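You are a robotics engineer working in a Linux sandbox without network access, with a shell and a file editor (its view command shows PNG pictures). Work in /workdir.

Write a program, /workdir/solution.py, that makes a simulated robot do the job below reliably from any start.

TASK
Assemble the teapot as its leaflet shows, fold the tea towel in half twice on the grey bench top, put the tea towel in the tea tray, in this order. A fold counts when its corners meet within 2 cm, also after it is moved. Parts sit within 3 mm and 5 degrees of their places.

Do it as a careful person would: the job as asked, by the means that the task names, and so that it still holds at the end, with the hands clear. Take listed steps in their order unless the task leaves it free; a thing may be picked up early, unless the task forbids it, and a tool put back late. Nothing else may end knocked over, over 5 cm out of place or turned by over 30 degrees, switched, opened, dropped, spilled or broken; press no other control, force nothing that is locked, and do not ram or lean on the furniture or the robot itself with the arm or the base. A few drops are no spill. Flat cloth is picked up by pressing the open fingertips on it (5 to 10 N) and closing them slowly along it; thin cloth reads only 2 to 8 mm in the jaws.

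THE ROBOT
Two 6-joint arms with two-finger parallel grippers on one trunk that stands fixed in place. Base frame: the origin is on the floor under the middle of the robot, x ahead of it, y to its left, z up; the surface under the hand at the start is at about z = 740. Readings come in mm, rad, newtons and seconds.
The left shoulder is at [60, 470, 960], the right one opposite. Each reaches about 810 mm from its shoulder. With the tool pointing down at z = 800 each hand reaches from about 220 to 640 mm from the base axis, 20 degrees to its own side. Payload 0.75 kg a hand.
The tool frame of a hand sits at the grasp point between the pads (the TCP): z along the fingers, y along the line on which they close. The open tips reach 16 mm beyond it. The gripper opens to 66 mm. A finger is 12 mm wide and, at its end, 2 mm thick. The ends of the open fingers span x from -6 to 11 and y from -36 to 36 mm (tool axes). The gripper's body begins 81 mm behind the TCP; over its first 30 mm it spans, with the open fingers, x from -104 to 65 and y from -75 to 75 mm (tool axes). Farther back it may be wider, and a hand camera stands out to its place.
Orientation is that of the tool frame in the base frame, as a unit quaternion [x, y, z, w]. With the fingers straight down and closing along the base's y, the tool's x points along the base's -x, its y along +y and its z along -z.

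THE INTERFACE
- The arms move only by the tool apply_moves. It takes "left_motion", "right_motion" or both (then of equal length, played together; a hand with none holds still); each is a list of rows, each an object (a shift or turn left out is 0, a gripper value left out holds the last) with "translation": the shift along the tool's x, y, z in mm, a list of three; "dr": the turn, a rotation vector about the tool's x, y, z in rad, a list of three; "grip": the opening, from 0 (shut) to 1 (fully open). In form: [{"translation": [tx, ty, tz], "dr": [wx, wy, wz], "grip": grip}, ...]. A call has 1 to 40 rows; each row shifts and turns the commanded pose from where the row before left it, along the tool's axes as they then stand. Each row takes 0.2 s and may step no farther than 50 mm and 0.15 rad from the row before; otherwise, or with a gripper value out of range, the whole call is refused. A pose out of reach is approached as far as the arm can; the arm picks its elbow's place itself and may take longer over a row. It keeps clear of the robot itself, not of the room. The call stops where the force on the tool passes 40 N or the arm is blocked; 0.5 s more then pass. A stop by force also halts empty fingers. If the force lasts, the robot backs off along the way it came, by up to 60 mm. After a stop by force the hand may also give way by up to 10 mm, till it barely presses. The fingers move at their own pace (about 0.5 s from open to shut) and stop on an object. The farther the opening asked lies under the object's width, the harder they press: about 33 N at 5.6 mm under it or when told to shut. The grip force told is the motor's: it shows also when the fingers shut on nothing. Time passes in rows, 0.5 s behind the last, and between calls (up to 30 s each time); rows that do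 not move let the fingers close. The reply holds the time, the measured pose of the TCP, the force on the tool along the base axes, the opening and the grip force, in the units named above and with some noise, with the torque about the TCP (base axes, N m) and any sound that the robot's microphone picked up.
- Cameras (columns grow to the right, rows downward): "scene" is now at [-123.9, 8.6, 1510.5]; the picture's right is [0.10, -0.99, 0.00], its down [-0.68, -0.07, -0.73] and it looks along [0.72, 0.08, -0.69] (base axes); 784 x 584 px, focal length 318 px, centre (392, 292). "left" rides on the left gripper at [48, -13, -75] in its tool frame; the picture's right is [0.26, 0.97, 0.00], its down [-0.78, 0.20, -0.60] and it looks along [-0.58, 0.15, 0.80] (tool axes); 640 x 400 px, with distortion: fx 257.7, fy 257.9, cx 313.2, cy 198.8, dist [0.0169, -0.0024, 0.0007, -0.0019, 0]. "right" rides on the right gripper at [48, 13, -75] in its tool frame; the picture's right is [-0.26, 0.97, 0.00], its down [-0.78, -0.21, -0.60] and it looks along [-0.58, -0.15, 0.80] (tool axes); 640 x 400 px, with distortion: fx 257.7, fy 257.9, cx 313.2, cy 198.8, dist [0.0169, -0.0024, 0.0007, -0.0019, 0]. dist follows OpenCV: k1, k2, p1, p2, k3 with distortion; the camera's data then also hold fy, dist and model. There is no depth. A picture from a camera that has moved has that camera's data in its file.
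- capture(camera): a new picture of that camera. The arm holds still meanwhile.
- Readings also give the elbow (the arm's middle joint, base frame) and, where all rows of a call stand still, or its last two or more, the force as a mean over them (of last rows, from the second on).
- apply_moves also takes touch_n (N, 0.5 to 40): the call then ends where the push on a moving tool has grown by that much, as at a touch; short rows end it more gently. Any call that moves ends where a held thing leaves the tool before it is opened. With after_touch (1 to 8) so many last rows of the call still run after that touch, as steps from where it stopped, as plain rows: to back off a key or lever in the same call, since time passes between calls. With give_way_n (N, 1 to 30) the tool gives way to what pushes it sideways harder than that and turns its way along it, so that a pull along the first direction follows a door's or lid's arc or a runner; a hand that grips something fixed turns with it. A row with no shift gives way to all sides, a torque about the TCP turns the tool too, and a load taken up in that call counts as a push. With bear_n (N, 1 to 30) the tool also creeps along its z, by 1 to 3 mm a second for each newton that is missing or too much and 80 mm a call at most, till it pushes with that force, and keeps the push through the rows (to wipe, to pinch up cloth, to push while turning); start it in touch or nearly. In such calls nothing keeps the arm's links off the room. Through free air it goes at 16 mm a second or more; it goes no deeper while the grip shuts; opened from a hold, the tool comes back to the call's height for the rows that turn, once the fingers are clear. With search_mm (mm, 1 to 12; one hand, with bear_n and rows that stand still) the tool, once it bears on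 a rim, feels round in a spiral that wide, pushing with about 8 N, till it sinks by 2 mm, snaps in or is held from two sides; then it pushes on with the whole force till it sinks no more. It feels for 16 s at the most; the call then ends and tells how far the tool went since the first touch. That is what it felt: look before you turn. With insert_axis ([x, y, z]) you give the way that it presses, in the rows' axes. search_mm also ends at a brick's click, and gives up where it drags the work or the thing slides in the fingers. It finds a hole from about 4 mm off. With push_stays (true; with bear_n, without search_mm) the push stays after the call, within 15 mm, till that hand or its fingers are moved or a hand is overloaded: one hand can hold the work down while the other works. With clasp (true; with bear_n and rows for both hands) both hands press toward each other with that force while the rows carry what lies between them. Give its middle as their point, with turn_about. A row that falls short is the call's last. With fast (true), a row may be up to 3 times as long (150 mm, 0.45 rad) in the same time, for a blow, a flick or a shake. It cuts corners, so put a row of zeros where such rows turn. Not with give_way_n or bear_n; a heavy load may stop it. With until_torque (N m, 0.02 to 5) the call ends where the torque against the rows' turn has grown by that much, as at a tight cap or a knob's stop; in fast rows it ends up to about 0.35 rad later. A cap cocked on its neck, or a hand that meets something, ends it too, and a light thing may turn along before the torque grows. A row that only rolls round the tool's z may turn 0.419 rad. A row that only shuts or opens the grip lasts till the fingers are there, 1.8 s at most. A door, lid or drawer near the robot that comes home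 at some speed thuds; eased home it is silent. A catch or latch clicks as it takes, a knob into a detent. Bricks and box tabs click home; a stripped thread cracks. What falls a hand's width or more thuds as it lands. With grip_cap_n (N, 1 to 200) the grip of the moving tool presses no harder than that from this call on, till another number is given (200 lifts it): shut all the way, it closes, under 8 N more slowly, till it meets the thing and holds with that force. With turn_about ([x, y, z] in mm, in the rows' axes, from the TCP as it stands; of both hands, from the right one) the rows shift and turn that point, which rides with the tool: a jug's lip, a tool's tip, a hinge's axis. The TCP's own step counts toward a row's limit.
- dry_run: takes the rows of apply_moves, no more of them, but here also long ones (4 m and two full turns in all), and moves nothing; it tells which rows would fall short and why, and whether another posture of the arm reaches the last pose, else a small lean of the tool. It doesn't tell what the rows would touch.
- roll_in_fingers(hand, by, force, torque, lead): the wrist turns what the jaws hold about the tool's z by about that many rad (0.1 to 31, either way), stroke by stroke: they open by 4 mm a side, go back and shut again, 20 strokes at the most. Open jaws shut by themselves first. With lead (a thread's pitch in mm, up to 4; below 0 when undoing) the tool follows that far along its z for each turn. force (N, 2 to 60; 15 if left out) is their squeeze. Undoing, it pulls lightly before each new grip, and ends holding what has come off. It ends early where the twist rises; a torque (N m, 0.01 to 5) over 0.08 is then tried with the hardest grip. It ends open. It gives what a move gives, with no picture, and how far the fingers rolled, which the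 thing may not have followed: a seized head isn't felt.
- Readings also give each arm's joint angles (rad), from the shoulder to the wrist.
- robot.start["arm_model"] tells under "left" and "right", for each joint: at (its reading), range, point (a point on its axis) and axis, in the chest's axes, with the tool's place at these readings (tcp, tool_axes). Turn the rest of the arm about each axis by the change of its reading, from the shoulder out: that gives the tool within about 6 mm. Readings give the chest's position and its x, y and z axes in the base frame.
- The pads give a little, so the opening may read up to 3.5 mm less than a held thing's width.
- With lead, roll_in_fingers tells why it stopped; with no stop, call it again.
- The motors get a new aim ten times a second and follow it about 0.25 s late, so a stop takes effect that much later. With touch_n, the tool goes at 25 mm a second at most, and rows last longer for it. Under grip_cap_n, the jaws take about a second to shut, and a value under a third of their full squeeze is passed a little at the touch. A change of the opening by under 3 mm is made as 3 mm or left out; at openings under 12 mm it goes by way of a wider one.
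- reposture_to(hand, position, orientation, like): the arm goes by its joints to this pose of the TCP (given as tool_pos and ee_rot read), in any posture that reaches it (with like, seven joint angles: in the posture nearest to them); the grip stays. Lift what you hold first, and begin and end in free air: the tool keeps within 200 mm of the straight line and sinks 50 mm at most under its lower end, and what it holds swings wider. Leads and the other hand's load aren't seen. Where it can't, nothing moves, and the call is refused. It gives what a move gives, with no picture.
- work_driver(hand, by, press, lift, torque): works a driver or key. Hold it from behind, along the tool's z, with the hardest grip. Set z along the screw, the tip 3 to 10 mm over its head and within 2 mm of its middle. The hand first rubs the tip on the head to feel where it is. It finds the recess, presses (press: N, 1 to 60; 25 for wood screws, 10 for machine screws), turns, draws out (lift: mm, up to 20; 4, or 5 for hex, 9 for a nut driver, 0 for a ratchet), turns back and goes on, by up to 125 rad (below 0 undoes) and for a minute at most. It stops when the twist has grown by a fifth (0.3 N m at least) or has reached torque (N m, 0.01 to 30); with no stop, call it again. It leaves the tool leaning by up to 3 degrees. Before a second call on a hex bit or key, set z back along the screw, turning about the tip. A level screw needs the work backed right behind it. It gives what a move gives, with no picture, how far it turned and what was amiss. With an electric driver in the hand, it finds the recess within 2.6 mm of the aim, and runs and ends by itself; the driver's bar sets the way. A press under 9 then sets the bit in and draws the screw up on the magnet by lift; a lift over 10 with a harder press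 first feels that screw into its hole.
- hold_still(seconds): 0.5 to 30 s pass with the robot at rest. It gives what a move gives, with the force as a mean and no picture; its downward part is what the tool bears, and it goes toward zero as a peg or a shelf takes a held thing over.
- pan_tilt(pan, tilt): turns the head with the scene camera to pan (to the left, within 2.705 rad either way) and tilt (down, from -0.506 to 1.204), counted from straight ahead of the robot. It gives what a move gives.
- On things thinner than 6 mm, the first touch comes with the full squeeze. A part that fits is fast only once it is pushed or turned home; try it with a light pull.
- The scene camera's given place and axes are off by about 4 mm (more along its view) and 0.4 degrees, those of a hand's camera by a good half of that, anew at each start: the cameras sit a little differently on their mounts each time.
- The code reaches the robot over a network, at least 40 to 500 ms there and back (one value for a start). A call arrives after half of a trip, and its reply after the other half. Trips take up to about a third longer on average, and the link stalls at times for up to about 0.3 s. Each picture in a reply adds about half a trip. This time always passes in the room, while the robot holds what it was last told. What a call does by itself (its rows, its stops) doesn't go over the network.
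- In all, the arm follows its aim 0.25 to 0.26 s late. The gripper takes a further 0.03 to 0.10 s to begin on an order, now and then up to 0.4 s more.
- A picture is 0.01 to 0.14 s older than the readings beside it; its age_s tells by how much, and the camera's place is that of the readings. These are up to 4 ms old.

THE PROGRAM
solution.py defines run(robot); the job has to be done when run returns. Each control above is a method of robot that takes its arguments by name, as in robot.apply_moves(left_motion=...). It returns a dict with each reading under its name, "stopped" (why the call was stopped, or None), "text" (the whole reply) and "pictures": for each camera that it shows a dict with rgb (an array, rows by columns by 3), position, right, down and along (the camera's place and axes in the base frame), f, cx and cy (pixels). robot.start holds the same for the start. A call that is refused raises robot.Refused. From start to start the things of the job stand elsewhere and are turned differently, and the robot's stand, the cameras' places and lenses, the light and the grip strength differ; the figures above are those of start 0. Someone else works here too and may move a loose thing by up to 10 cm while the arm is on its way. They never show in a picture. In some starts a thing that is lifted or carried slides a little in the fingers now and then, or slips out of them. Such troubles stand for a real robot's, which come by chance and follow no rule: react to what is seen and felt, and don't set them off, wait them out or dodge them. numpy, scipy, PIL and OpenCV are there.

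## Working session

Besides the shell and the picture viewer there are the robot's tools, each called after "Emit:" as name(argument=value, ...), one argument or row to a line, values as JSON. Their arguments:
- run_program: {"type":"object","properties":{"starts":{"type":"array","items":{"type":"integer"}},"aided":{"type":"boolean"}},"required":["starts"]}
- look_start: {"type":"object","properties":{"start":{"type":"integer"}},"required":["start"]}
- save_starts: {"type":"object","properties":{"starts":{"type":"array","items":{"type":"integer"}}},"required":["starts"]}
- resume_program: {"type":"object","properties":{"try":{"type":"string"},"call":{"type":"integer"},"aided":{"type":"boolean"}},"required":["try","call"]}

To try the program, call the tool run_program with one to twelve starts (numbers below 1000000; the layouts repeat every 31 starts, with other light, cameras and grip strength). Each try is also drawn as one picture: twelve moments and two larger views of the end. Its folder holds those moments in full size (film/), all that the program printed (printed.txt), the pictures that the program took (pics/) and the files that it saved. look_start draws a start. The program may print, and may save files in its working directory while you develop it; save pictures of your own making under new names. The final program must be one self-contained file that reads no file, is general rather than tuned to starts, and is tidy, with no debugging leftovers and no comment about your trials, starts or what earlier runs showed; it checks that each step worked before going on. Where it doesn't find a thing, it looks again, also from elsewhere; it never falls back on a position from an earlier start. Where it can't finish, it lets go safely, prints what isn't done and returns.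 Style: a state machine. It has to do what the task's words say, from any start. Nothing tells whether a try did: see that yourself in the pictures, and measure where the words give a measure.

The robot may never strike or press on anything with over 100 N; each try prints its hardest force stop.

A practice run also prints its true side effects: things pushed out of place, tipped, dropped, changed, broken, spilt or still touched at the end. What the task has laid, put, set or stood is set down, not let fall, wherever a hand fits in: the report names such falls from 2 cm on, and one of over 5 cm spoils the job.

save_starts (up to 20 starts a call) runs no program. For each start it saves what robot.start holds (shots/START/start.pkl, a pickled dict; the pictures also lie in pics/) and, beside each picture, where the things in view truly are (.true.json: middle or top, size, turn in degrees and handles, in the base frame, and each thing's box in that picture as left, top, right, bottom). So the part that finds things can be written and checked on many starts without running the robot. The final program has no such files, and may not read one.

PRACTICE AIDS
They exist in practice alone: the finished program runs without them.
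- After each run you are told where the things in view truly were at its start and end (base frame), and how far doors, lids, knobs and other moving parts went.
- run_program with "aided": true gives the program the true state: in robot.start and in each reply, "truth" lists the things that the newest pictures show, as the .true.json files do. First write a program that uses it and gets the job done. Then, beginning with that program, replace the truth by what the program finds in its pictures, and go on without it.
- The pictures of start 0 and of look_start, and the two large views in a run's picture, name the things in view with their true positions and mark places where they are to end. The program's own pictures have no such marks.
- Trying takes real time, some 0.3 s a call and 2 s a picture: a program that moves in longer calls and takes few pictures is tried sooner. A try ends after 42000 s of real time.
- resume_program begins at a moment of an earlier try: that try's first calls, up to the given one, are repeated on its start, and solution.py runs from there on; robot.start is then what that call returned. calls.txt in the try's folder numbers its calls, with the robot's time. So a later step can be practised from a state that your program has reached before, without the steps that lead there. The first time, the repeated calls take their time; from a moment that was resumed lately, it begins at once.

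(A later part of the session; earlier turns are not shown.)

```bash
cd /workdir && python build.py final && python dev/lint.py; awk 'length>120' solution.py; grep -n -i "dbg\|truth\|open(" solution.py; wc -l solution.py; cp solution.py dev/final_097.py; cat src/75_assembly.py | grep -v "#DBG"
```

```text
undefined set()
once []
attrs set()
2210 solution.py
# ---------------------------------------------------------------- assembling the teapot

class Assembly:
    """Puts the teapot together on its base, part by part."""

    def __init__(self, worker):
        self.worker, self.bench = worker, worker.bench
        self.built = [BASE]
        self.part = DISH            # the part in hand, or about to be taken
        self.arm = None             # the arm that handles it
        self.axes = None            # the tool's axes for taking it and for putting it down
        self.seen = None            # the last sighting of it from close by
        self.hold = None            # its foot and axes in the tool frame
        self.goal = None            # where it is to stand, unless that is its seat
        self.mouth = None           # the middle of its seat, as seen in one picture with the part

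    @property
    def builder(self):
        return min(self.worker.arms, key=lambda arm: length(arm.shoulder - self.bench.feet[BASE]))

    @property
    def seat(self):
        fit = FITS[self.part]
        # The play in the seat is used to keep the stack over the middle of the base.
        socket, base = self.bench.feet[fit.socket if fit.socket in self.built else BASE], self.bench.feet[BASE]
        off = at_height(socket - base, 0)
        return at_height(socket - off * min(1.1 / (length(off) + 1e-6), 1), base[2] + fit.seat)

    @property
    def landmark(self):
        """The part by which the stack is best recognised."""
        return [part for part in self.built if part.radius > 40][-1]

    def sighting(self, view, part, reach, screens=None):
        poses = self.bench.poses
        return Sighting(view, part, poses[part], {**poses, **(screens or {})}).search(reach)

    def shift_stack(self, foot):
        shift = at_height(foot - self.bench.feet[self.landmark], 0)
        self.bench.feet.update({part: self.bench.feet[part] + shift for part in self.built})

    def look_for(self, scene, part):
        """The part as the scene camera shows it: near its last place, or else anywhere on the bench."""
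        seen = self.sighting(scene, part, 3).refine()
        if seen.merit < GOOD_MATCH:
            seen = self.bench.scan(scene, part, self.bench.feet[part][2] if part in self.built else BENCH)
        if seen.merit < GOOD_MATCH:
            raise StepFailed(f"the {part.name} is not to be seen")
        return seen

    def find_stack(self, scene):
        foot = self.look_for(scene, self.landmark).foot
        if length(foot - self.bench.feet[self.landmark]) > 7:
            self.shift_stack(foot)
        self.bench.handle = handle_bearing(scene, self.bench.feet[TEAPOT])

    def find_standing(self, scene, part):
        seen = self.look_for(scene, part)
        if part is self.part and length(seen.foot - self.seat) < 20:
            self.bench.note(part, self.seat, UPRIGHT)
        else:
            seen = Sighting(scene, part, (self.bench.on_top(seen.foot), UPRIGHT)).search(3).refine()
            self.bench.note(part, seen.foot, seen.axes)

    def find_fallen(self, scene):
        """Find the strainer, the one part that is tall enough to tip over and roll away."""
        spot = self.bench.find_stray(scene, self.worker.first_scene, STRAINER)
        seen = likeliest(scene, STRAINER, [(pose, 1) for pose in fallen_poses(spot, 24)], 5, 40, self.bench.poses)
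        if seen.merit < FAIR_MATCH:
            raise StepFailed("the strainer is not to be seen")
        self.bench.note(STRAINER, seen.foot, seen.axes)

    def look_around(self, scene):
        """Find the loose parts and the stack anew."""
        for part in PARTS[len(self.built):]:
            if part is not STRAINER:
                self.find_standing(scene, part)
        self.find_stack(scene)
        if STRAINER not in self.built:
            try:
                self.find_standing(scene, STRAINER)
            except StepFailed:
                self.find_fallen(scene)

    def check_complete(self, scene):
        self.find_stack(scene)
        if length(self.look_for(scene, LID).foot - self.bench.feet[LID]) > 12:
            raise StepFailed("the lid is not on the teapot")

    def holds(self, arm, start, end, onto):
        """The cost and the tool axes at both ends for taking the part from one place to another."""
        part, bench = self.part, self.bench
        around, beside = bench.obstacles(part, *(onto if start[2] > BENCH + 4 else [])), bench.obstacles(part, *onto)
        best = np.inf, None, None
        for lean in LEANS:
            if 2 * lean / DEG > best[0]:
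                break
            across = bench.handle + np.array([90, -90]) * DEG if part is TEAPOT else None
            cost, pick = best_hold(arm, part, start, lean, around, across)
            if pick is not None:
                # With handle and spout in line with the robot, the teapot leaves most room beside it.
                favourite = -arm.sign * 90 * DEG if part is TEAPOT else None
                more, place = best_hold(arm, part, end, lean, beside, favourite=favourite)
                if cost + more < best[0]:
                    best = cost + more, pick, place
        return best

    def hemmed_in(self, part):
        """Whether the teapot, once it stands on the warmer, would leave the hand little room at this part."""
        foot, base = self.bench.feet[part], self.bench.feet[BASE]
        teapot = [base + FITS[TEAPOT].seat * UP + surface(TEAPOT, handle) for handle in (0, np.pi)]
        obstacles = np.concatenate([self.bench.obstacles(part, TEAPOT), *teapot])
        return length(foot - base) < 220 and all(best_hold(self.builder, part, foot, lean, obstacles)[0] > 35
                                                 for lean in LEANS)

    def handy_spots(self):
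        """Free spots for the part, those that suit the builder first."""
        spots = [spot for spot in self.bench.open_spots(80, self.part)
                 if abs(spot[1]) < 250 and length(spot - self.bench.feet[BASE]) > 230]
        return sorted(spots, key=lambda spot: abs(length((spot - self.builder.shoulder)[:2]) - 520) + 0.1 * spot[0])

    def plan(self):
        """Choose the part, the arm and the hold: straight to the seat, or else to a spot that suits the builder."""
        due = PARTS[len(self.built)]
        self.part = next(filter(self.hemmed_in, (STRAINER, LID)), due) if due is TEAPOT else due
        if self.part in self.bench.fallen:
            return self.plan_righting()
        self.arm, self.goal, foot, cost = self.builder, None, self.bench.feet[self.part], np.inf
        if self.part is due:
            cost, *self.axes = self.holds(self.arm, foot, self.seat, self.built)
            if cost < 100 or length(foot - self.seat) < 20 and cost < np.inf:
                return
        giver = min(self.worker.arms, key=lambda arm: length(arm.shoulder - foot))
        for spot in self.handy_spots():
            first, *axes = self.holds(giver, foot, spot, [])
            if first < cost and self.holds(self.builder, spot, self.seat, self.built)[0] < min(cost, 120):
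                self.arm, self.goal, self.axes = giver, spot, axes
                return
        if cost == np.inf:
            raise StepFailed(f"no hand can take the {self.part.name} to its place")

    def plan_righting(self):
        """Choose a hold on the fallen strainer that leans toward its foot, so that a turn of the wrist stands it up.

        Where there is none, the strainer is first laid down on a better spot.
        """
        pose, obstacles, holds = self.bench.poses[STRAINER], self.bench.obstacles(STRAINER), []
        for arm, way, lean, roll in product(self.worker.arms, (1, -1), np.arange(-45, 61, 5) * DEG,
                                            np.arange(-40, 41, 20) * DEG):
            pick = rot(roll * pose[1][:, 2]) @ tool_axes(bearing(-way * pose[1][:, 2]), way * lean)
            cost = hold_cost(arm, STRAINER, collar_grasp(pose, pick), obstacles) + 100 * (lean < 0)
            if cost < np.inf:
                holds.append((cost + (abs(lean - FALLEN / 2) + abs(roll)) / DEG, arm, pick, way, lean))
        holds.sort(key=lambda hold: hold[0])
        for (_, arm, pick, way, lean), spot in product(holds, self.handy_spots()[:25]):
            turn = np.clip(lean + 45 * DEG, 60 * DEG, FALLEN) if lean >= 0 else 0
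            for aside in (0, 30, -30, 60, -60, 90, -90) if turn or way > 0 else (135, -135, 105, -105, 75, -75):
                place = tool_axes(bearing(spot - arm.shoulder) + aside * DEG, way * (lean - turn))
                landing = on_edge(spot, place @ pick.T @ pose[1])
                if hold_cost(arm, STRAINER, collar_grasp(landing, place), obstacles) < 20:
                    self.arm, self.goal, self.axes = arm, spot, [pick, place]
                    return
        raise StepFailed("no hand can stand the strainer up")

    def unseated_poses(self):
        """The ways in which the part may rest on the rim of its seat: level, or with one side sunk in."""
        depth = min(FITS[self.part].depth, 9)
        angle = depth / (2 * self.part.section[1, 0])
        return [(self.seat + depth * UP, UPRIGHT),
                *((self.seat + depth / 2 * UP, rot(angle * direction(k * 45 * DEG))) for k in range(8))]

    def find_part(self, reach):
        """The part as the hand's camera sees it, where it should be."""
        (foot, axes), view = self.bench.poses[self.part], self.worker.hand_view(self.arm)
        middle, guesses = foot + self.part.height / 2 * axes[:, 2], [((foot, UPRIGHT), 1)]
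        if self.part in self.bench.fallen:
            spot = self.bench.on_top(middle)
            guesses = [(pose, 1) for pose in ((spot, UPRIGHT), *fallen_poses(spot, 60))]
        elif length((foot - self.seat)[:2]) < 20:
            guesses = [((self.seat, UPRIGHT), 1)] + [(pose, 0.9) for pose in self.unseated_poses()]
        seen = likeliest(view, self.part, guesses, reach, 25, self.bench.poses)
        if seen.merit < (FAIR_MATCH if length(seen.middle - middle) < 8 else GOOD_MATCH):
            raise StepFailed(f"the {self.part.name} is not where it was")
        self.bench.note(self.part, seen.foot, seen.axes)
        self.seen = seen

    def holding(self):
        return self.hold is not None and self.arm.opening > max(FITS[self.part].width - 6, 1.0)

    def over_seat(self):
        """Whether the hand is where a part that left it would have dropped onto its seat."""
        point, axes = self.arm.pose
        return self.hold is not None and length((point + axes @ self.hold[0] - self.seat)[:2]) < 15

    def check_hold(self, slides=(2.5, 5, 8), swings=(-6, 6, -13, 13)):
        """See that the part is in the fingers, and how far it has slid or swung in them."""
        if not self.holding():
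            raise StepFailed(f"the {self.part.name} is not in the fingers")
        view = self.worker.hand_view(self.arm)
        seen, axes = as_held(view, self.part, self.hold, slides, swings), view.tool[1]
        if seen.merit > FAIR_MATCH:
            self.hold = (seen.foot - view.tool[0]) @ axes, axes.T @ seen.axes
        return seen

    def approach(self):
        """Look at the part from close by; returns whether it lies the way that the hold was planned for."""
        worker, arm, part = self.worker, self.arm, self.part
        worker.park(*(other for other in worker.arms if other is not arm))
        worker.grip([arm], MAX_OPENING, grip_cap_n=FITS[part].squeeze)
        pose = self.bench.poses[part]
        worker.travel(arm, vantage(self.grasp(pose)))
        self.find_part(30)
        return length(self.seen.axes[:, 2] - pose[1][:, 2]) < (8 if part in self.bench.fallen else 30) * DEG

    def grasp(self, pose):
        """The hand's pose on the part in this pose. The fingertips stay above the rim of the seat."""
        fit, (foot, axes) = FITS[self.part], pose
        if self.part in self.bench.fallen:
            return collar_grasp(pose, self.axes[0])
        if length((foot - self.seat)[:2]) < 20:
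            foot = at_height(foot, max(foot[2], self.seat[2] + fit.depth + 1.5 - fit.tips))
        return grasp_pose(self.arm, self.part, foot + fit.tips * (axes[:, 2] - UP), self.axes[0])

    def pick(self):
        worker, arm, seen, fit = self.worker, self.arm, self.seen, FITS[self.part]
        grasp = self.grasp((seen.foot, seen.axes))
        worker.grip([arm], fit.gap)
        clear = raised(grasp, self.part.height - fit.tips + 5)
        worker.move(arm, raised(clear, 18), raised(clear, 8), step=12)
        worker.settle(arm, clear, 1.5, 4)
        worker.settle(arm, grasp, 1.2, 4)
        worker.grip([arm], *np.linspace(fit.gap, fit.width, 4)[1:], 0, grip_cap_n=fit.squeeze)
        point, axes = arm.pose
        foot, axis = (seen.foot - point) @ axes, seen.axes[:, 2] @ axes
        squared = rot(np.cross(axis, unit(axis * [1, 0, 1])))   # The jaws centre the part and square it up.
        self.hold = np.array([foot[0], -arm.sign * fit.aside, foot[2]]), squared @ axes.T @ seen.axes
        worker.shift(arm, (14 + fit.depth * (seen.foot[2] > BENCH + 4)) * UP, step=6)
        self.check_hold()

    def holding_at(self, foot):
        """The pose that has the held part upright on this point; the fallen strainer rocks upright by itself."""
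        axes = self.axes[1]
        if self.part in self.bench.fallen:
            foot = on_edge(foot, axes @ self.hold[1])[0]
        else:
            axes = rot(np.cross(axes @ self.hold[1][:, 2], UP)) @ axes
        return foot - axes @ self.hold[0], axes

    def carry_to(self, pose):
        load = self.hold[0] + surface(self.part, self.bench.handle) @ self.hold[1].T
        self.worker.travel(self.arm, pose, self.part, load, step=20)

    def carry(self):
        """Take the part over its seat, and see on the way whether the stack still stands where it did."""
        arm, fit = self.arm, FITS[self.part]
        above = raised(self.holding_at(self.seat), fit.depth + 20)
        back, aside = unit(at_height(above[1][:, 0], 0)), above[1][:, 1]
        obstacles = self.bench.obstacles(self.part)
        shifts = [30 * back + 30 * UP, 150 * back, 110 * aside + 40 * UP, -110 * aside + 40 * UP, 200 * back + 80 * UP]
        for shift in shifts[self.part is TEAPOT:]:
            pose = above[0] + shift, above[1]
            if arm.reaches(pose) and room(arm, pose, arm.opening, obstacles) > 15:
                self.carry_to(pose)
                held = self.check_hold()
                seen = self.sighting(held.view, self.landmark, 30, {self.part: (held.foot, held.axes)}).refine()
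                if seen.merit > 0.35:
                    if length(seen.foot - self.bench.feet[self.landmark]) > 3.5 or fit.socket is BASE:
                        self.shift_stack(seen.foot)
                    self.mouth = at_height(seen.foot, self.seat[2])
                    self.carry_to(raised(self.holding_at(self.seat), fit.depth + 20))
                    return
        raise StepFailed(f"the {self.landmark.name} is not where it was")

    def release(self, foot):
        worker, arm, fit = self.worker, self.arm, FITS[self.part]
        with suppress(StepFailed):      # Fingers that open against the rim of the seat are already off the part.
            worker.grip([arm], fit.width + 4, min(fit.width + 14, MAX_OPENING))
        self.bench.note(self.part, foot, arm.pose[1] @ self.hold[1])
        self.hold = None
        if self.part is TEAPOT:
            self.bench.handle += bearing(self.axes[1][:, 0]) - bearing(self.axes[0][:, 0])
        point, axes = arm.pose
        worker.shift(arm, 25 * UP, step=6)
        worker.grip([arm], MAX_OPENING)
        worker.move(arm, vantage((point + fit.aside * (0.5 * UP - arm.sign * axes[:, 1]), axes)))

    def set_down(self):
        """Stand the part on the spot from which it is to be taken anew."""
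        self.carry_to(raised(self.holding_at(self.goal), 18))
        self.check_hold()
        with suppress(StepFailed):      # A stop this low means that the part already rests on something.
            self.worker.move(self.arm, self.holding_at(self.goal), step=4)
        self.release(self.goal)

    def put_back(self):
        """Stand the held part on the free spot that is nearest to where it came from."""
        bench, lean = self.bench, np.arcsin(-self.axes[1][2, 0])
        headings = [bearing(-self.axes[0][:, 0])] if self.part is TEAPOT else None
        spots = bench.open_spots(self.part.radius + 40, self.part)
        for spot in sorted(spots, key=lambda spot: length(spot - bench.feet[self.part])):
            axes = best_hold(self.arm, self.part, spot, lean, bench.obstacles(self.part), headings)[1]
            if axes is not None:
                self.goal, self.axes[1] = spot, axes
                return self.set_down()
        raise StepFailed(f"there is no spot to put the {self.part.name} down")

    def enter(self, foot, height, radius):
        """Lower the part to a height over this point; if it rests on the rim, circle until it finds the mouth.

        Returns how much too high it has stayed.
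        """
        worker, arm = self.worker, self.arm
        point, axes = inside = raised(self.holding_at(foot), height)
        worker.settle(arm, raised(inside, FITS[self.part].depth + 3 - height), 1.0, 5)
        worker.move(arm, inside, step=2)
        if arm.pose[0][2] > point[2] + 2:
            worker.follow({arm: [(point + radius * min(4 - 4 * t, 1) * direction(6 * np.pi * t), axes)
                                 for t in np.linspace(0, 1, 22)]})
        return arm.pose[0][2] - point[2]

    def insert(self, radius):
        """Lower the part into its seat as far as the fingers may follow; returns whether it was let go there."""
        worker, arm, fit = self.worker, self.arm, FITS[self.part]
        self.check_hold(swings=())      # The rim below could be taken for the foot of a part that has swung.
        home, cocked = self.holding_at(self.seat), False
        lowest = max(self.seat[2] + fit.depth + 0.5 - tips_of(home)[2] + 6 * abs(home[1][2, 0]), 0)
        if self.part is STRAINER:
            # The teapot's mouth has no lead-in, and where the foot catches on it the strainer swings in the fingers.
            excess = self.enter(self.mouth, fit.depth - 7, radius)
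            cocked = self.check_hold((), np.outer((-1, 1), np.arange(3, 22, 3)).ravel()).tilt > 5 * DEG
            entered = excess < 2.5 and not cocked
            if entered:
                worker.settle(arm, raised(home, fit.depth - 18), 4, 4)
                worker.settle(arm, raised(home, lowest), 4, 5)
        else:
            entered = self.enter(self.seat, lowest, radius) < (2.5 if radius < 2 else 14 - lowest)
        if entered:
            self.release(self.seat)
        else:
            worker.move(arm, raised(home, fit.depth + 20), step=4)
        if cocked:
            raise StepFailed("the strainer has swung in the fingers")
        return entered

    def check_seat(self):
        """Whether the part was seen to sit level in its seat; if so, it counts as built."""
        part, seen = self.part, self.seen
        if length(seen.foot - self.seat) > 20:
            return False
        if self.landmark is BASE:
            base = self.sighting(seen.view, BASE, 8).refine()
            if base.merit > GOOD_MATCH:
                self.shift_stack(base.foot)
        if seen.tilt > 2.5 * DEG or abs(seen.foot[2] - self.seat[2]) > 2 or length(seen.foot - self.seat) > 5:
            return False
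        self.bench.feet[part] = at_height(seen.foot, self.seat[2])
        self.built.append(part)
        return True
```

Emit:
run_program(
  starts=[1024,1025,1026,1027,1028,1029,1030,1031,1032,1033,1034,1035],
)

```text
start 1024: the program ran to its end; ended at 976 s after 457 calls; force stops 0; side effects: none; picture: runs/097_start1024/film.png
truly, at the start (base frame, mm): teapot warmer base middle [440.0, 484.0, 746.0], turned 91.0 degrees; candle dish middle [704.0, -196.0, 746.0], turned 91.0 degrees; tealight middle [575.0, -112.0, 748.0], turned -114.0 degrees; warmer ring middle [598.0, 688.0, 762.0], turned -119.0 degrees; enamel teapot middle [276.0, 475.0, 786.0], turned -88.0 degrees; tea strainer middle [570.0, 430.0, 773.0], turned 113.0 degrees; teapot lid middle [651.0, -344.0, 756.0], turned 175.0 degrees; tea towel middle [385.0, 151.0, 741.0], its own corners [[236.0, -54.0, 742.0], [518.0, -56.0, 741.0], [527.0, 347.0, 741.0], [245.0, 349.0, 744.0]], 100% lying open; grey bench top top [550.0, 150.0, 740.0], turned -90.0 degrees; tray top [362.0, -237.0, 746.0], turned -95.0 degrees; teapot leaflet middle [736.0, 253.0, 873.0], turned -89.0 degrees
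truly, at the end (base frame, mm): teapot warmer base middle [440.0, 484.0, 746.0], turned 91.0 degrees; warmer ring middle [439.0, 485.0, 768.0], turned -142.0 degrees; enamel teapot middle [440.0, 485.0, 831.0], turned 180.0 degrees; tea strainer middle [440.0, 485.0, 855.0], turned -1.0 degrees; teapot lid middle [440.0, 485.0, 897.0], turned -66.0 degrees; tea towel middle [372.0, -226.0, 750.0], its own corners [[293.0, -137.0, 760.0], [299.0, -138.0, 756.0], [296.0, -145.0, 759.0], [295.0, -142.0, 759.0]], 27% lying open; grey bench top top [550.0, 150.0, 740.0], turned -90.0 degrees; tray top [362.0, -237.0, 746.0], turned -95.0 degrees
All done.

start 1025: the program ran to its end; ended at 974 s after 430 calls; force stops 0; side effects: none; picture: runs/097_start1025/film.png
truly, at the start (base frame, mm): teapot warmer base middle [484.0, 341.0, 746.0], turned -87.0 degrees; candle dish middle [630.0, 104.0, 746.0], turned -5.0 degrees; tealight middle [766.0, -421.0, 748.0], turned 40.0 degrees; warmer ring middle [597.0, 519.0, 762.0], turned -150.0 degrees; enamel teapot middle [317.0, 376.0, 786.0], turned -82.0 degrees; tea strainer middle [444.0, 470.0, 773.0], turned -109.0 degrees; teapot lid middle [704.0, -249.0, 756.0], turned 31.0 degrees; tea towel middle [386.0, 44.0, 741.0], its own corners [[237.0, -160.0, 741.0], [518.0, -163.0, 741.0], [528.0, 239.0, 741.0], [247.0, 242.0, 744.0]], 100% lying open; grey bench top top [600.0, 50.0, 740.0], turned -90.0 degrees; tray top [397.0, -298.0, 746.0], turned -93.0 degrees; tea tray middle [397.0, -298.0, 749.0], turned -93.0 degrees
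truly, at the end (base frame, mm): teapot warmer base middle [484.0, 341.0, 746.0], turned -87.0 degrees; warmer ring middle [484.0, 341.0, 768.0], turned -169.0 degrees; enamel teapot middle [484.0, 342.0, 831.0], turned 179.0 degrees; tea strainer middle [483.0, 342.0, 855.0], turned -81.0 degrees; teapot lid middle [483.0, 343.0, 897.0], turned 115.0 degrees; tea towel middle [406.0, -296.0, 750.0], its own corners [[321.0, -213.0, 749.0], [324.0, -214.0, 747.0], [324.0, -217.0, 752.0], [322.0, -213.0, 750.0]], 27% lying open; grey bench top top [600.0, 50.0, 740.0], turned -90.0 degrees; tray top [397.0, -298.0, 746.0], turned -93.0 degrees
All done.

start 1026: the program ran to its end; ended at 1000 s after 488 calls; force stops 0; side effects: none; picture: runs/097_start1026/film.png
truly, at the start (base frame, mm): teapot warmer base middle [469.0, 262.0, 746.0], turned -93.0 degrees; candle dish middle [584.0, -47.0, 746.0], turned 97.0 degrees; tealight middle [566.0, -428.0, 748.0], turned -140.0 degrees; warmer ring middle [552.0, 451.0, 762.0], turned 77.0 degrees; enamel teapot middle [294.0, 294.0, 786.0], turned -110.0 degrees; tea strainer middle [593.0, 237.0, 773.0], turned 23.0 degrees; teapot lid middle [448.0, -572.0, 756.0], turned 2.0 degrees; tea towel middle [402.0, -69.0, 741.0], its own corners [[241.0, -263.0, 741.0], [521.0, -284.0, 741.0], [556.0, 117.0, 741.0], [276.0, 137.0, 743.0]], 100% lying open; grey bench top top [550.0, -50.0, 740.0], turned -90.0 degrees; tray top [339.0, -379.0, 746.0], turned -92.0 degrees; tea tray middle [339.0, -379.0, 749.0], turned -92.0 degrees
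truly, at the end (base frame, mm): teapot warmer base middle [469.0, 262.0, 746.0], turned -93.0 degrees; warmer ring middle [469.0, 262.0, 768.0], turned 52.0 degrees; enamel teapot middle [469.0, 263.0, 831.0], turned -179.0 degrees; tea strainer middle [469.0, 263.0, 855.0], turned 20.0 degrees; teapot lid middle [469.0, 262.0, 897.0], turned 114.0 degrees; tea towel middle [347.0, -371.0, 750.0], its own corners [[258.0, -291.0, 749.0], [264.0, -291.0, 747.0], [263.0, -293.0, 752.0], [260.0, -291.0, 750.0]], 27% lying open; grey bench top top [550.0, -50.0, 740.0], turned -90.0 degrees; tray top [339.0, -379.0, 746.0], turned -92.0 degrees; notched panel middle [460.0, 975.0, 865.0], turned -90.0 degrees; tea tray middle [339.0, -379.0, 749.0], turned -92.0 degrees
go_to_part: the warmer ring is not where it was
All done.

start 1027: the program ran to its end; ended at 980 s after 469 calls; force stops 0; side effects: none; picture: runs/097_start1027/film.png
truly, at the start (base frame, mm): teapot warmer base middle [432.0, 190.0, 746.0], turned -89.0 degrees; candle dish middle [567.0, -164.0, 746.0], turned 29.0 degrees; tealight middle [715.0, -225.0, 748.0], turned 146.0 degrees; warmer ring middle [574.0, 328.0, 762.0], turned -117.0 degrees; enamel teapot middle [272.0, 297.0, 786.0], turned -99.0 degrees; tea strainer middle [425.0, 456.0, 773.0], turned 54.0 degrees; teapot lid middle [606.0, -516.0, 756.0], turned 13.0 degrees; tea towel middle [353.0, -102.0, 741.0], its own corners [[182.0, -288.0, 741.0], [462.0, -322.0, 741.0], [516.0, 77.0, 741.0], [237.0, 110.0, 744.0]], 100% lying open; grey bench top top [550.0, -100.0, 740.0], turned -90.0 degrees; tray top [334.0, -459.0, 746.0], turned -93.0 degrees; tea tray middle [334.0, -459.0, 749.0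], turned -93.0 degrees
truly, at the end (base frame, mm): teapot warmer base middle [432.0, 190.0, 746.0], turned -89.0 degrees; warmer ring middle [431.0, 190.0, 768.0], turned -137.0 degrees; enamel teapot middle [432.0, 189.0, 831.0], turned 179.0 degrees; tea strainer middle [432.0, 189.0, 855.0], turned 19.0 degrees; teapot lid middle [432.0, 190.0, 897.0], turned 102.0 degrees; tea towel middle [333.0, -451.0, 750.0], its own corners [[244.0, -369.0, 749.0], [248.0, -371.0, 747.0], [244.0, -387.0, 754.0], [239.0, -384.0, 750.0]], 28% lying open; grey bench top top [550.0, -100.0, 740.0], turned -90.0 degrees; tray top [334.0, -459.0, 746.0], turned -93.0 degrees; tea tray middle [334.0, -459.0, 749.0], turned -93.0 degrees; notched panel middle [460.0, 925.0, 865.0], turned -90.0 degrees; bulb holder middle [260.0, 940.0, 752.0], turned -90.0 degrees; notched panel middle [460.0, 975.0, 865.0], turned -90.0 degrees
hand_over: stopped in row 9 (right hand): the held thing left the tool; the commanded pose is now the measured one
All done.

start 1028: the program ran to its end; ended at 1106 s after 467 calls; force stops 0; side effects: none; picture: runs/097_start1028/film.png
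truly, at the start (base frame, mm): teapot warmer base middle [507.0, 274.0, 746.0], turned -96.0 degrees; candle dish middle [695.0, -496.0, 746.0], turned 96.0 degrees; tealight middle [613.0, -166.0, 748.0], turned 168.0 degrees; warmer ring middle [595.0, 458.0, 762.0], turned -136.0 degrees; enamel teapot middle [345.0, 362.0, 786.0], turned -90.0 degrees; tea strainer middle [468.0, 505.0, 773.0], turned -9.0 degrees; teapot lid middle [573.0, -337.0, 756.0], turned -87.0 degrees; tea towel middle [407.0, -5.0, 741.0], its own corners [[271.0, -213.0, 753.0], [550.0, -204.0, 741.0], [538.0, 197.0, 741.0], [257.0, 185.0, 743.0]], 100% lying open; grey bench top top [600.0, 0.0, 740.0], turned -90.0 degrees; tray top [373.0, -316.0, 746.0], turned -91.0 degrees; tea tray middle [373.0, -316.0, 749.0], turned -91.0 degrees
truly, at the end (base frame, mm): teapot warmer base middle [507.0, 274.0, 746.0], turned -96.0 degrees; warmer ring middle [507.0, 273.0, 768.0], turned -161.0 degrees; enamel teapot middle [508.0, 274.0, 831.0], turned 179.0 degrees; tea strainer middle [508.0, 275.0, 855.0], turned -37.0 degrees; teapot lid middle [508.0, 275.0, 897.0], turned -14.0 degrees; tea towel middle [383.0, -312.0, 750.0], its own corners [[297.0, -232.0, 749.0], [299.0, -233.0, 747.0], [296.0, -237.0, 751.0], [292.0, -235.0, 749.0]], 27% lying open; grey bench top top [600.0, 0.0, 740.0], turned -90.0 degrees; tray top [373.0, -316.0, 746.0], turned -91.0 degrees
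All done.

start 1029: the program ran to its end; ended at 1191 s after 528 calls; force stops 0; side effects: none; picture: runs/097_start1029/film.png
truly, at the start (base frame, mm): teapot warmer base middle [426.0, 329.0, 746.0], turned -95.0 degrees; candle dish middle [567.0, 147.0, 746.0], turned -4.0 degrees; tealight middle [711.0, -345.0, 748.0], turned -1.0 degrees; warmer ring middle [479.0, 557.0, 762.0], turned 120.0 degrees; enamel teapot middle [267.0, 407.0, 786.0], turned -97.0 degrees; tea strainer middle [553.0, 311.0, 773.0], turned 21.0 degrees; teapot lid middle [692.0, -156.0, 756.0], turned 58.0 degrees; tea towel middle [364.0, 69.0, 741.0], its own corners [[209.0, -131.0, 741.0], [490.0, -142.0, 741.0], [512.0, 260.0, 741.0], [231.0, 271.0, 744.0]], 100% lying open; grey bench top top [550.0, 50.0, 740.0], turned -90.0 degrees; tray top [354.0, -297.0, 746.0], turned -93.0 degrees; tea tray middle [354.0, -297.0, 749.0], turned -93.0 degrees
truly, at the end (base frame, mm): teapot warmer base middle [426.0, 329.0, 746.0], turned -95.0 degrees; warmer ring middle [425.0, 329.0, 768.0], turned 88.0 degrees; enamel teapot middle [426.0, 329.0, 831.0], turned 179.0 degrees; tea strainer middle [426.0, 329.0, 855.0], turned 18.0 degrees; teapot lid middle [427.0, 329.0, 897.0], turned 148.0 degrees; tea towel middle [350.0, -295.0, 750.0], its own corners [[259.0, -222.0, 749.0], [262.0, -223.0, 747.0], [259.0, -224.0, 752.0], [256.0, -224.0, 749.0]], 27% lying open; grey bench top top [550.0, 50.0, 740.0], turned -90.0 degrees; tray top [354.0, -297.0, 746.0], turned -93.0 degrees
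go_to_part: the candle dish is not where it was
fold_once: an edge of the tea towel is not where it should be
All done.

start 1030: the program ran to its end; ended at 1202 s after 540 calls; force stops 0; side effects: none; picture: runs/097_start1030/film.png
truly, at the start (base frame, mm): teapot warmer base middle [484.0, 335.0, 746.0], turned -95.0 degrees; candle dish middle [445.0, -450.0, 746.0], turned -110.0 degrees; tealight middle [609.0, -202.0, 748.0], turned -35.0 degrees; warmer ring middle [635.0, 481.0, 762.0], turned 51.0 degrees; enamel teapot middle [305.0, 406.0, 786.0], turned -93.0 degrees; tea strainer middle [662.0, 213.0, 773.0], turned -148.0 degrees; teapot lid middle [753.0, -336.0, 756.0], turned -45.0 degrees; tea towel middle [455.0, 48.0, 741.0], its own corners [[335.0, -174.0, 741.0], [614.0, -139.0, 741.0], [569.0, 261.0, 741.0], [291.0, 226.0, 744.0]], 100% lying open; grey bench top top [600.0, 50.0, 740.0], turned -90.0 degrees; tray top [382.0, -279.0, 746.0], turned -81.0 degrees; tea tray middle [382.0, -279.0, 749.0], turned -81.0 degrees
truly, at the end (base frame, mm): teapot warmer base middle [484.0, 334.0, 746.0], turned -94.0 degrees; warmer ring middle [484.0, 334.0, 768.0], turned 36.0 degrees; enamel teapot middle [484.0, 334.0, 831.0], turned 179.0 degrees; tea strainer middle [484.0, 335.0, 855.0], turned -10.0 degrees; teapot lid middle [485.0, 336.0, 897.0], turned 31.0 degrees; tea towel middle [392.0, -276.0, 750.0], its own corners [[288.0, -216.0, 749.0], [293.0, -216.0, 747.0], [294.0, -217.0, 751.0], [292.0, -213.0, 749.0]], 28% lying open; grey bench top top [600.0, 50.0, 740.0], turned -90.0 degrees; tray top [382.0, -279.0, 746.0], turned -81.0 degrees
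seat_part: stopped in row 8 (left hand): the held thing left the tool; the commanded pose is now the measured one
go_to_part: no hand can stand the strainer up
All done.

start 1031: the program ran to its end; ended at 570 s after 265 calls; force stops 0; side effects: none; picture: runs/097_start1031/film.png
truly, at the start (base frame, mm): teapot warmer base middle [431.0, 325.0, 746.0], turned -92.0 degrees; candle dish middle [668.0, -172.0, 746.0], turned 175.0 degrees; tealight middle [679.0, -254.0, 748.0], turned 100.0 degrees; warmer ring middle [532.0, 453.0, 762.0], turned 90.0 degrees; enamel teapot middle [277.0, 340.0, 786.0], turned -82.0 degrees; tea strainer middle [586.0, 260.0, 773.0], turned 126.0 degrees; teapot lid middle [600.0, -397.0, 756.0], turned -158.0 degrees; tea towel middle [342.0, -10.0, 741.0], its own corners [[184.0, -207.0, 741.0], [465.0, -223.0, 741.0], [493.0, 179.0, 741.0], [212.0, 194.0, 744.0]], 100% lying open; grey bench top top [550.0, 0.0, 740.0], turned -90.0 degrees; tray top [371.0, -353.0, 746.0], turned -88.0 degrees; teapot leaflet middle [767.0, 262.0, 873.0], turned -88.0 degrees
truly, at the end (base frame, mm): teapot warmer base middle [431.0, 325.0, 746.0], turned -92.0 degrees; warmer ring middle [430.0, 324.0, 768.0], turned 72.0 degrees; enamel teapot middle [432.0, 324.0, 831.0], turned -180.0 degrees; tea strainer middle [583.0, 344.0, 773.0], turned 127.0 degrees; teapot lid middle [600.0, -397.0, 756.0], turned -158.0 degrees; tea towel middle [344.0, -13.0, 741.0], its own corners [[184.0, -207.0, 742.0], [465.0, -226.0, 741.0], [494.0, 176.0, 741.0], [214.0, 189.0, 743.0]], 100% lying open; grey bench top top [550.0, 0.0, 740.0], turned -90.0 degrees; tray top [371.0, -353.0, 746.0], turned -88.0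 degrees
go_to_part: the strainer is not where it was
look_for_parts: the strainer is not to be seen
look_for_parts: the strainer is not to be seen
look_for_parts: the strainer is not to be seen
look_for_parts: the strainer is not to be seen
look_for_parts: the strainer is not to be seen
look_for_parts: the strainer is not to be seen
look_for_parts: the strainer is not to be seen
Not done: assemble the teapot; fold the tea towel; fold it again; put it in the tea tray

start 1032: the program ran to its end; ended at 667 s after 347 calls; force stops 0; side effects: none; picture: runs/097_start1032/film.png
truly, at the start (base frame, mm): teapot warmer base middle [526.0, 275.0, 746.0], turned -172.0 degrees; candle dish middle [643.0, -465.0, 746.0], turned -85.0 degrees; tealight middle [607.0, -210.0, 748.0], turned 31.0 degrees; warmer ring middle [685.0, 412.0, 762.0], turned 33.0 degrees; enamel teapot middle [358.0, 295.0, 786.0], turned -101.0 degrees; tea strainer middle [504.0, 442.0, 773.0], turned -16.0 degrees; teapot lid middle [631.0, -320.0, 756.0], turned 115.0 degrees; tea towel middle [413.0, -59.0, 741.0], its own corners [[260.0, -260.0, 741.0], [541.0, -269.0, 741.0], [559.0, 133.0, 741.0], [278.0, 142.0, 744.0]], 100% lying open; grey bench top top [600.0, -50.0, 740.0], turned -90.0 degrees; tray top [384.0, -427.0, 746.0], turned -96.0 degrees; tea tray middle [384.0, -427.0, 749.0], turned -96.0 degrees
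truly, at the end (base frame, mm): enamel teapot middle [526.0, 275.0, 831.0], turned -178.0 degrees; tea strainer middle [526.0, 276.0, 855.0], turned -34.0 degrees; teapot lid middle [526.0, 276.0, 897.0], turned -168.0 degrees; tea towel middle [432.0, 247.0, 775.0], its own corners [[448.0, 214.0, 741.0], [451.0, 218.0, 760.0], [465.0, 236.0, 748.0], [273.0, 297.0, 751.0]], 28% lying open; grey bench top top [600.0, -50.0, 740.0], turned -90.0 degrees; tray top [384.0, -427.0, 746.0], turned -96.0 degrees; tea tray middle [384.0, -427.0, 749.0], turned -96.0 degrees
look_at_towel: the tea towel does not lie smooth
look_at_towel: the tea towel does not lie smooth
look_at_towel: the tea towel does not lie smooth
look_at_towel: the tea towel does not lie smooth
look_at_towel: the tea towel does not lie smooth
look_at_towel: the tea towel does not lie smooth
look_at_towel: the tea towel does not lie smooth
look_at_towel: the tea towel does not lie smooth
Not done: fold the tea towel; fold it again; put it in the tea tray

start 1033: the program ran to its end; ended at 1127 s after 497 calls; force stops 0; side effects: none; picture: runs/097_start1033/film.png
truly, at the start (base frame, mm): teapot warmer base middle [452.0, 294.0, 746.0], turned -59.0 degrees; candle dish middle [612.0, -87.0, 746.0], turned -159.0 degrees; tealight middle [538.0, -407.0, 748.0], turned 102.0 degrees; warmer ring middle [435.0, 462.0, 762.0], turned 16.0 degrees; enamel teapot middle [288.0, 416.0, 786.0], turned -89.0 degrees; tea strainer middle [619.0, 282.0, 773.0], turned -158.0 degrees; teapot lid middle [548.0, -303.0, 756.0], turned 25.0 degrees; tea towel middle [367.0, 10.0, 741.0], its own corners [[225.0, -199.0, 741.0], [506.0, -192.0, 741.0], [503.0, 210.0, 741.0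], [221.0, 203.0, 744.0]], 100% lying open; grey bench top top [550.0, 0.0, 740.0], turned -90.0 degrees; tray top [322.0, -326.0, 746.0], turned -90.0 degrees; tea tray middle [322.0, -326.0, 749.0], turned -90.0 degrees
truly, at the end (base frame, mm): teapot warmer base middle [452.0, 294.0, 746.0], turned -59.0 degrees; warmer ring middle [453.0, 293.0, 768.0], turned -13.0 degrees; enamel teapot middle [454.0, 294.0, 831.0], turned 173.0 degrees; tea strainer middle [454.0, 295.0, 855.0], turned -164.0 degrees; teapot lid middle [455.0, 295.0, 897.0], turned 111.0 degrees; tea towel middle [333.0, -315.0, 750.0], its own corners [[247.0, -232.0, 756.0], [253.0, -232.0, 752.0], [253.0, -236.0, 756.0], [248.0, -237.0, 756.0]], 27% lying open; grey bench top top [550.0, 0.0, 740.0], turned -90.0 degrees; tray top [322.0, -326.0, 746.0], turned -90.0 degrees
go_to_part: the candle dish is not where it was
All done.

start 1034: the program ran to its end; ended at 941 s after 446 calls; force stops 0; side effects: none; picture: runs/097_start1034/film.png
truly, at the start (base frame, mm): teapot warmer base middle [525.0, 490.0, 746.0], turned -65.0 degrees; candle dish middle [544.0, -56.0, 746.0], turned -173.0 degrees; tealight middle [623.0, 127.0, 748.0], turned 75.0 degrees; warmer ring middle [615.0, 712.0, 762.0], turned 11.0 degrees; enamel teapot middle [253.0, 528.0, 786.0], turned 76.0 degrees; tea strainer middle [481.0, 635.0, 773.0], turned 27.0 degrees; teapot lid middle [471.0, -335.0, 756.0], turned -98.0 degrees; tea towel middle [385.0, 201.0, 741.0], its own corners [[236.0, -4.0, 742.0], [518.0, -6.0, 741.0], [527.0, 397.0, 741.0], [245.0, 399.0, 744.0]], 100% lying open; grey bench top top [550.0, 200.0, 740.0], turned -90.0 degrees; tray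 top [335.0, -148.0, 746.0], turned -92.0 degrees
truly, at the end (base frame, mm): teapot warmer base middle [525.0, 490.0, 746.0], turned -65.0 degrees; warmer ring middle [526.0, 490.0, 768.0], turned -37.0 degrees; enamel teapot middle [525.0, 490.0, 831.0], turned 0.0 degrees; tea strainer middle [525.0, 490.0, 855.0], turned 1.0 degrees; teapot lid middle [525.0, 490.0, 897.0], turned -9.0 degrees; tea towel middle [331.0, -147.0, 750.0], its own corners [[237.0, -75.0, 749.0], [242.0, -75.0, 747.0], [241.0, -79.0, 752.0], [241.0, -74.0, 750.0]], 27% lying open; grey bench top top [550.0, 200.0, 740.0], turned -90.0 degrees; tray top [335.0, -148.0, 746.0], turned -92.0 degrees
go_to_part: the strainer is not where it was
All done.

start 1035: the program ran to its end; ended at 1145 s after 460 calls; force stops 0; side effects: none; picture: runs/097_start1035/film.png
truly, at the start (base frame, mm): teapot warmer base middle [492.0, 349.0, 746.0], turned -116.0 degrees; candle dish middle [615.0, 22.0, 746.0], turned -83.0 degrees; tealight middle [616.0, -94.0, 748.0], turned 94.0 degrees; warmer ring middle [566.0, 573.0, 762.0], turned -157.0 degrees; enamel teapot middle [322.0, 425.0, 786.0], turned -91.0 degrees; tea strainer middle [452.0, 526.0, 773.0], turned -83.0 degrees; teapot lid middle [664.0, -460.0, 756.0], turned 72.0 degrees; tea towel middle [435.0, 51.0, 741.0], its own corners [[286.0, -154.0, 742.0], [568.0, -156.0, 741.0], [577.0, 247.0, 741.0], [295.0, 249.0, 744.0]], 100% lying open; grey bench top top [600.0, 50.0, 740.0], turned -90.0 degrees; tray top [375.0, -272.0, 746.0], turned -87.0 degrees; tea tray middle [375.0, -272.0, 749.0], turned -87.0 degrees
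truly, at the end (base frame, mm): teapot warmer base middle [492.0, 349.0, 746.0], turned -116.0 degrees; warmer ring middle [492.0, 351.0, 768.0], turned 176.0 degrees; enamel teapot middle [493.0, 351.0, 831.0], turned 179.0 degrees; tea strainer middle [493.0, 350.0, 855.0], turned -107.0 degrees; teapot lid middle [493.0, 350.0, 897.0], turned 173.0 degrees; tea towel middle [371.0, -266.0, 750.0], its own corners [[269.0, -198.0, 749.0], [274.0, -199.0, 747.0], [280.0, -207.0, 752.0], [272.0, -206.0, 750.0]], 26% lying open; grey bench top top [600.0, 50.0, 740.0], turned -90.0 degrees; tray top [375.0, -272.0, 746.0], turned -87.0 degrees
All done.
```

View /workdir/runs/097_start1031/film.png

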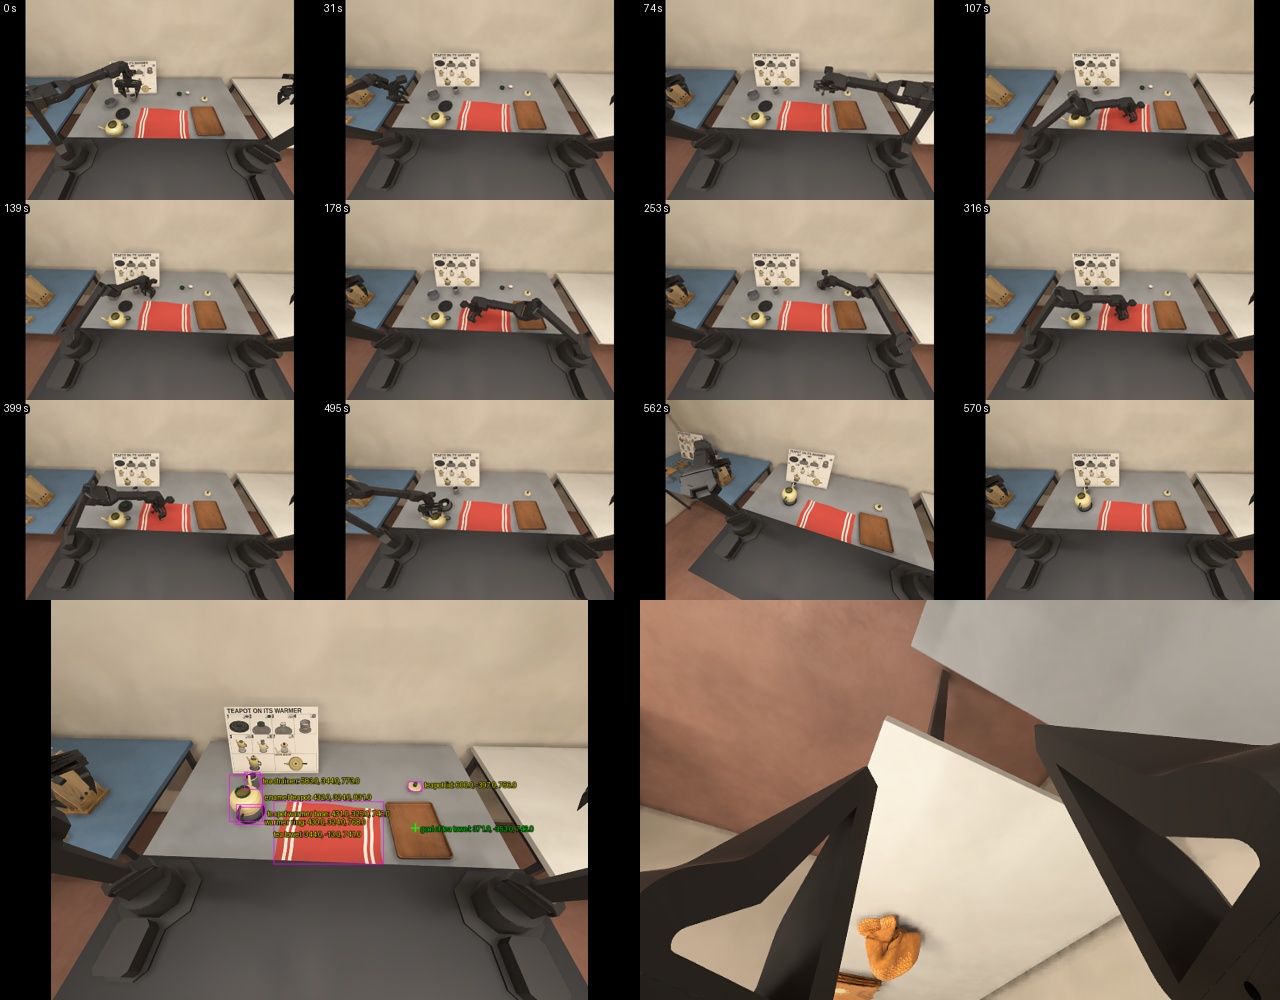

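View /workdir/runs/097_start1032/film.png

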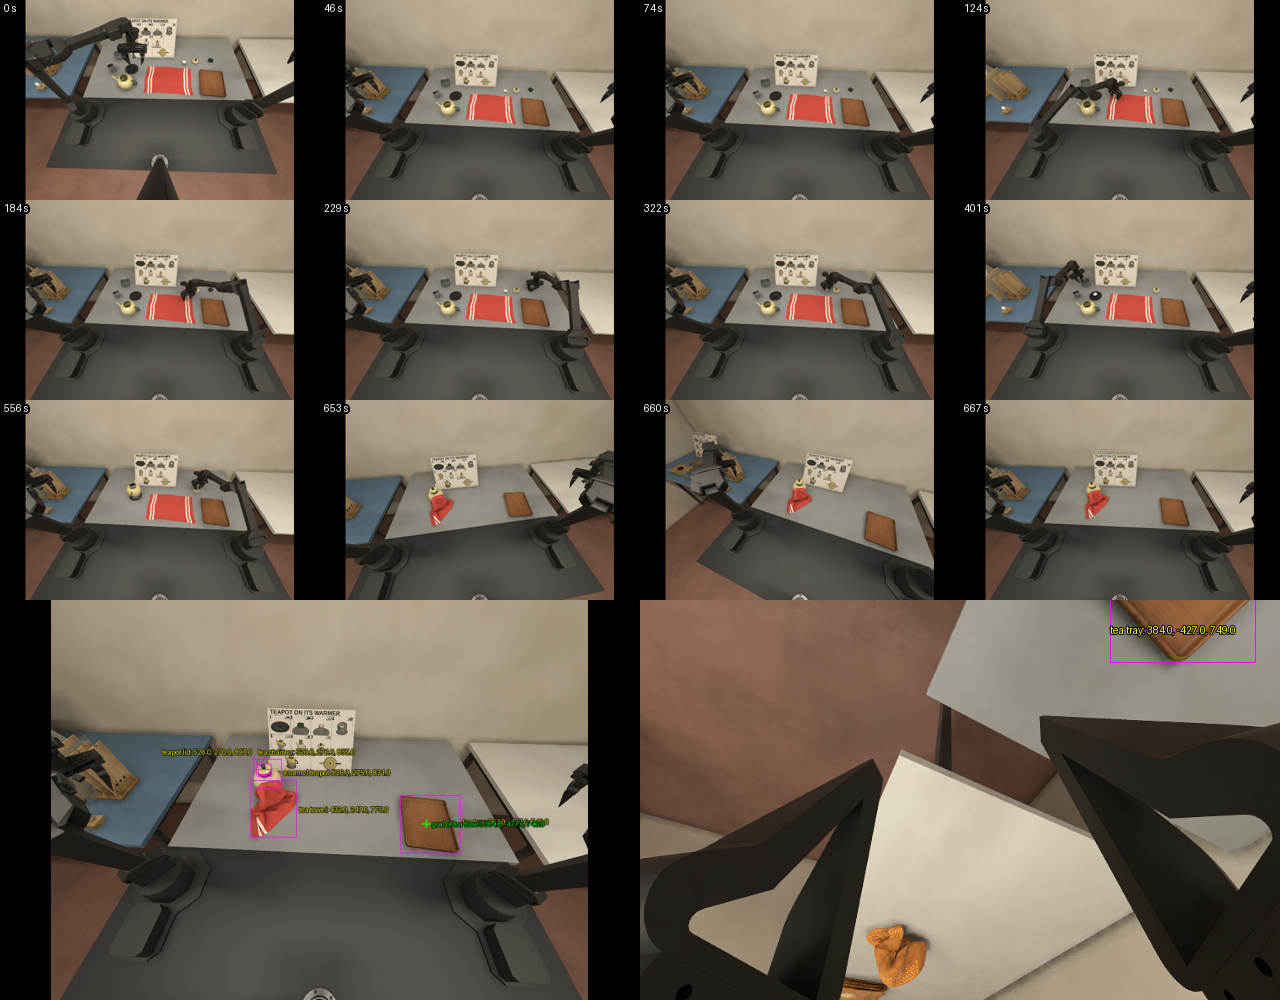

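```bash
cd /workdir; ls runs/097_start1031/pics | grep png | tail -14 | tr '\n' ' '; echo; ls runs/097_start1032/pics | grep png | tail -24 | tr '\n' ' '
```

```text
256_left.png 259_left.png 271_left.png 273_left.png 275_left.png 287_left.png 290_left.png 293_scene.png 295_scene.png 297_scene.png 299_scene.png 301_scene.png 303_scene.png 305_scene.png 
283_left.png 286_left.png 299_left.png 301_left.png 303_left.png 310_left.png 318_left.png 322_right.png 335_right.png 337_right.png 347_left.png 358_left.png 360_left.png 362_left.png 364_left.png 373_left.png 376_scene.png 378_scene.png 380_scene.png 382_scene.png 384_scene.png 386_scene.png 388_scene.png 390_scene.png 
```

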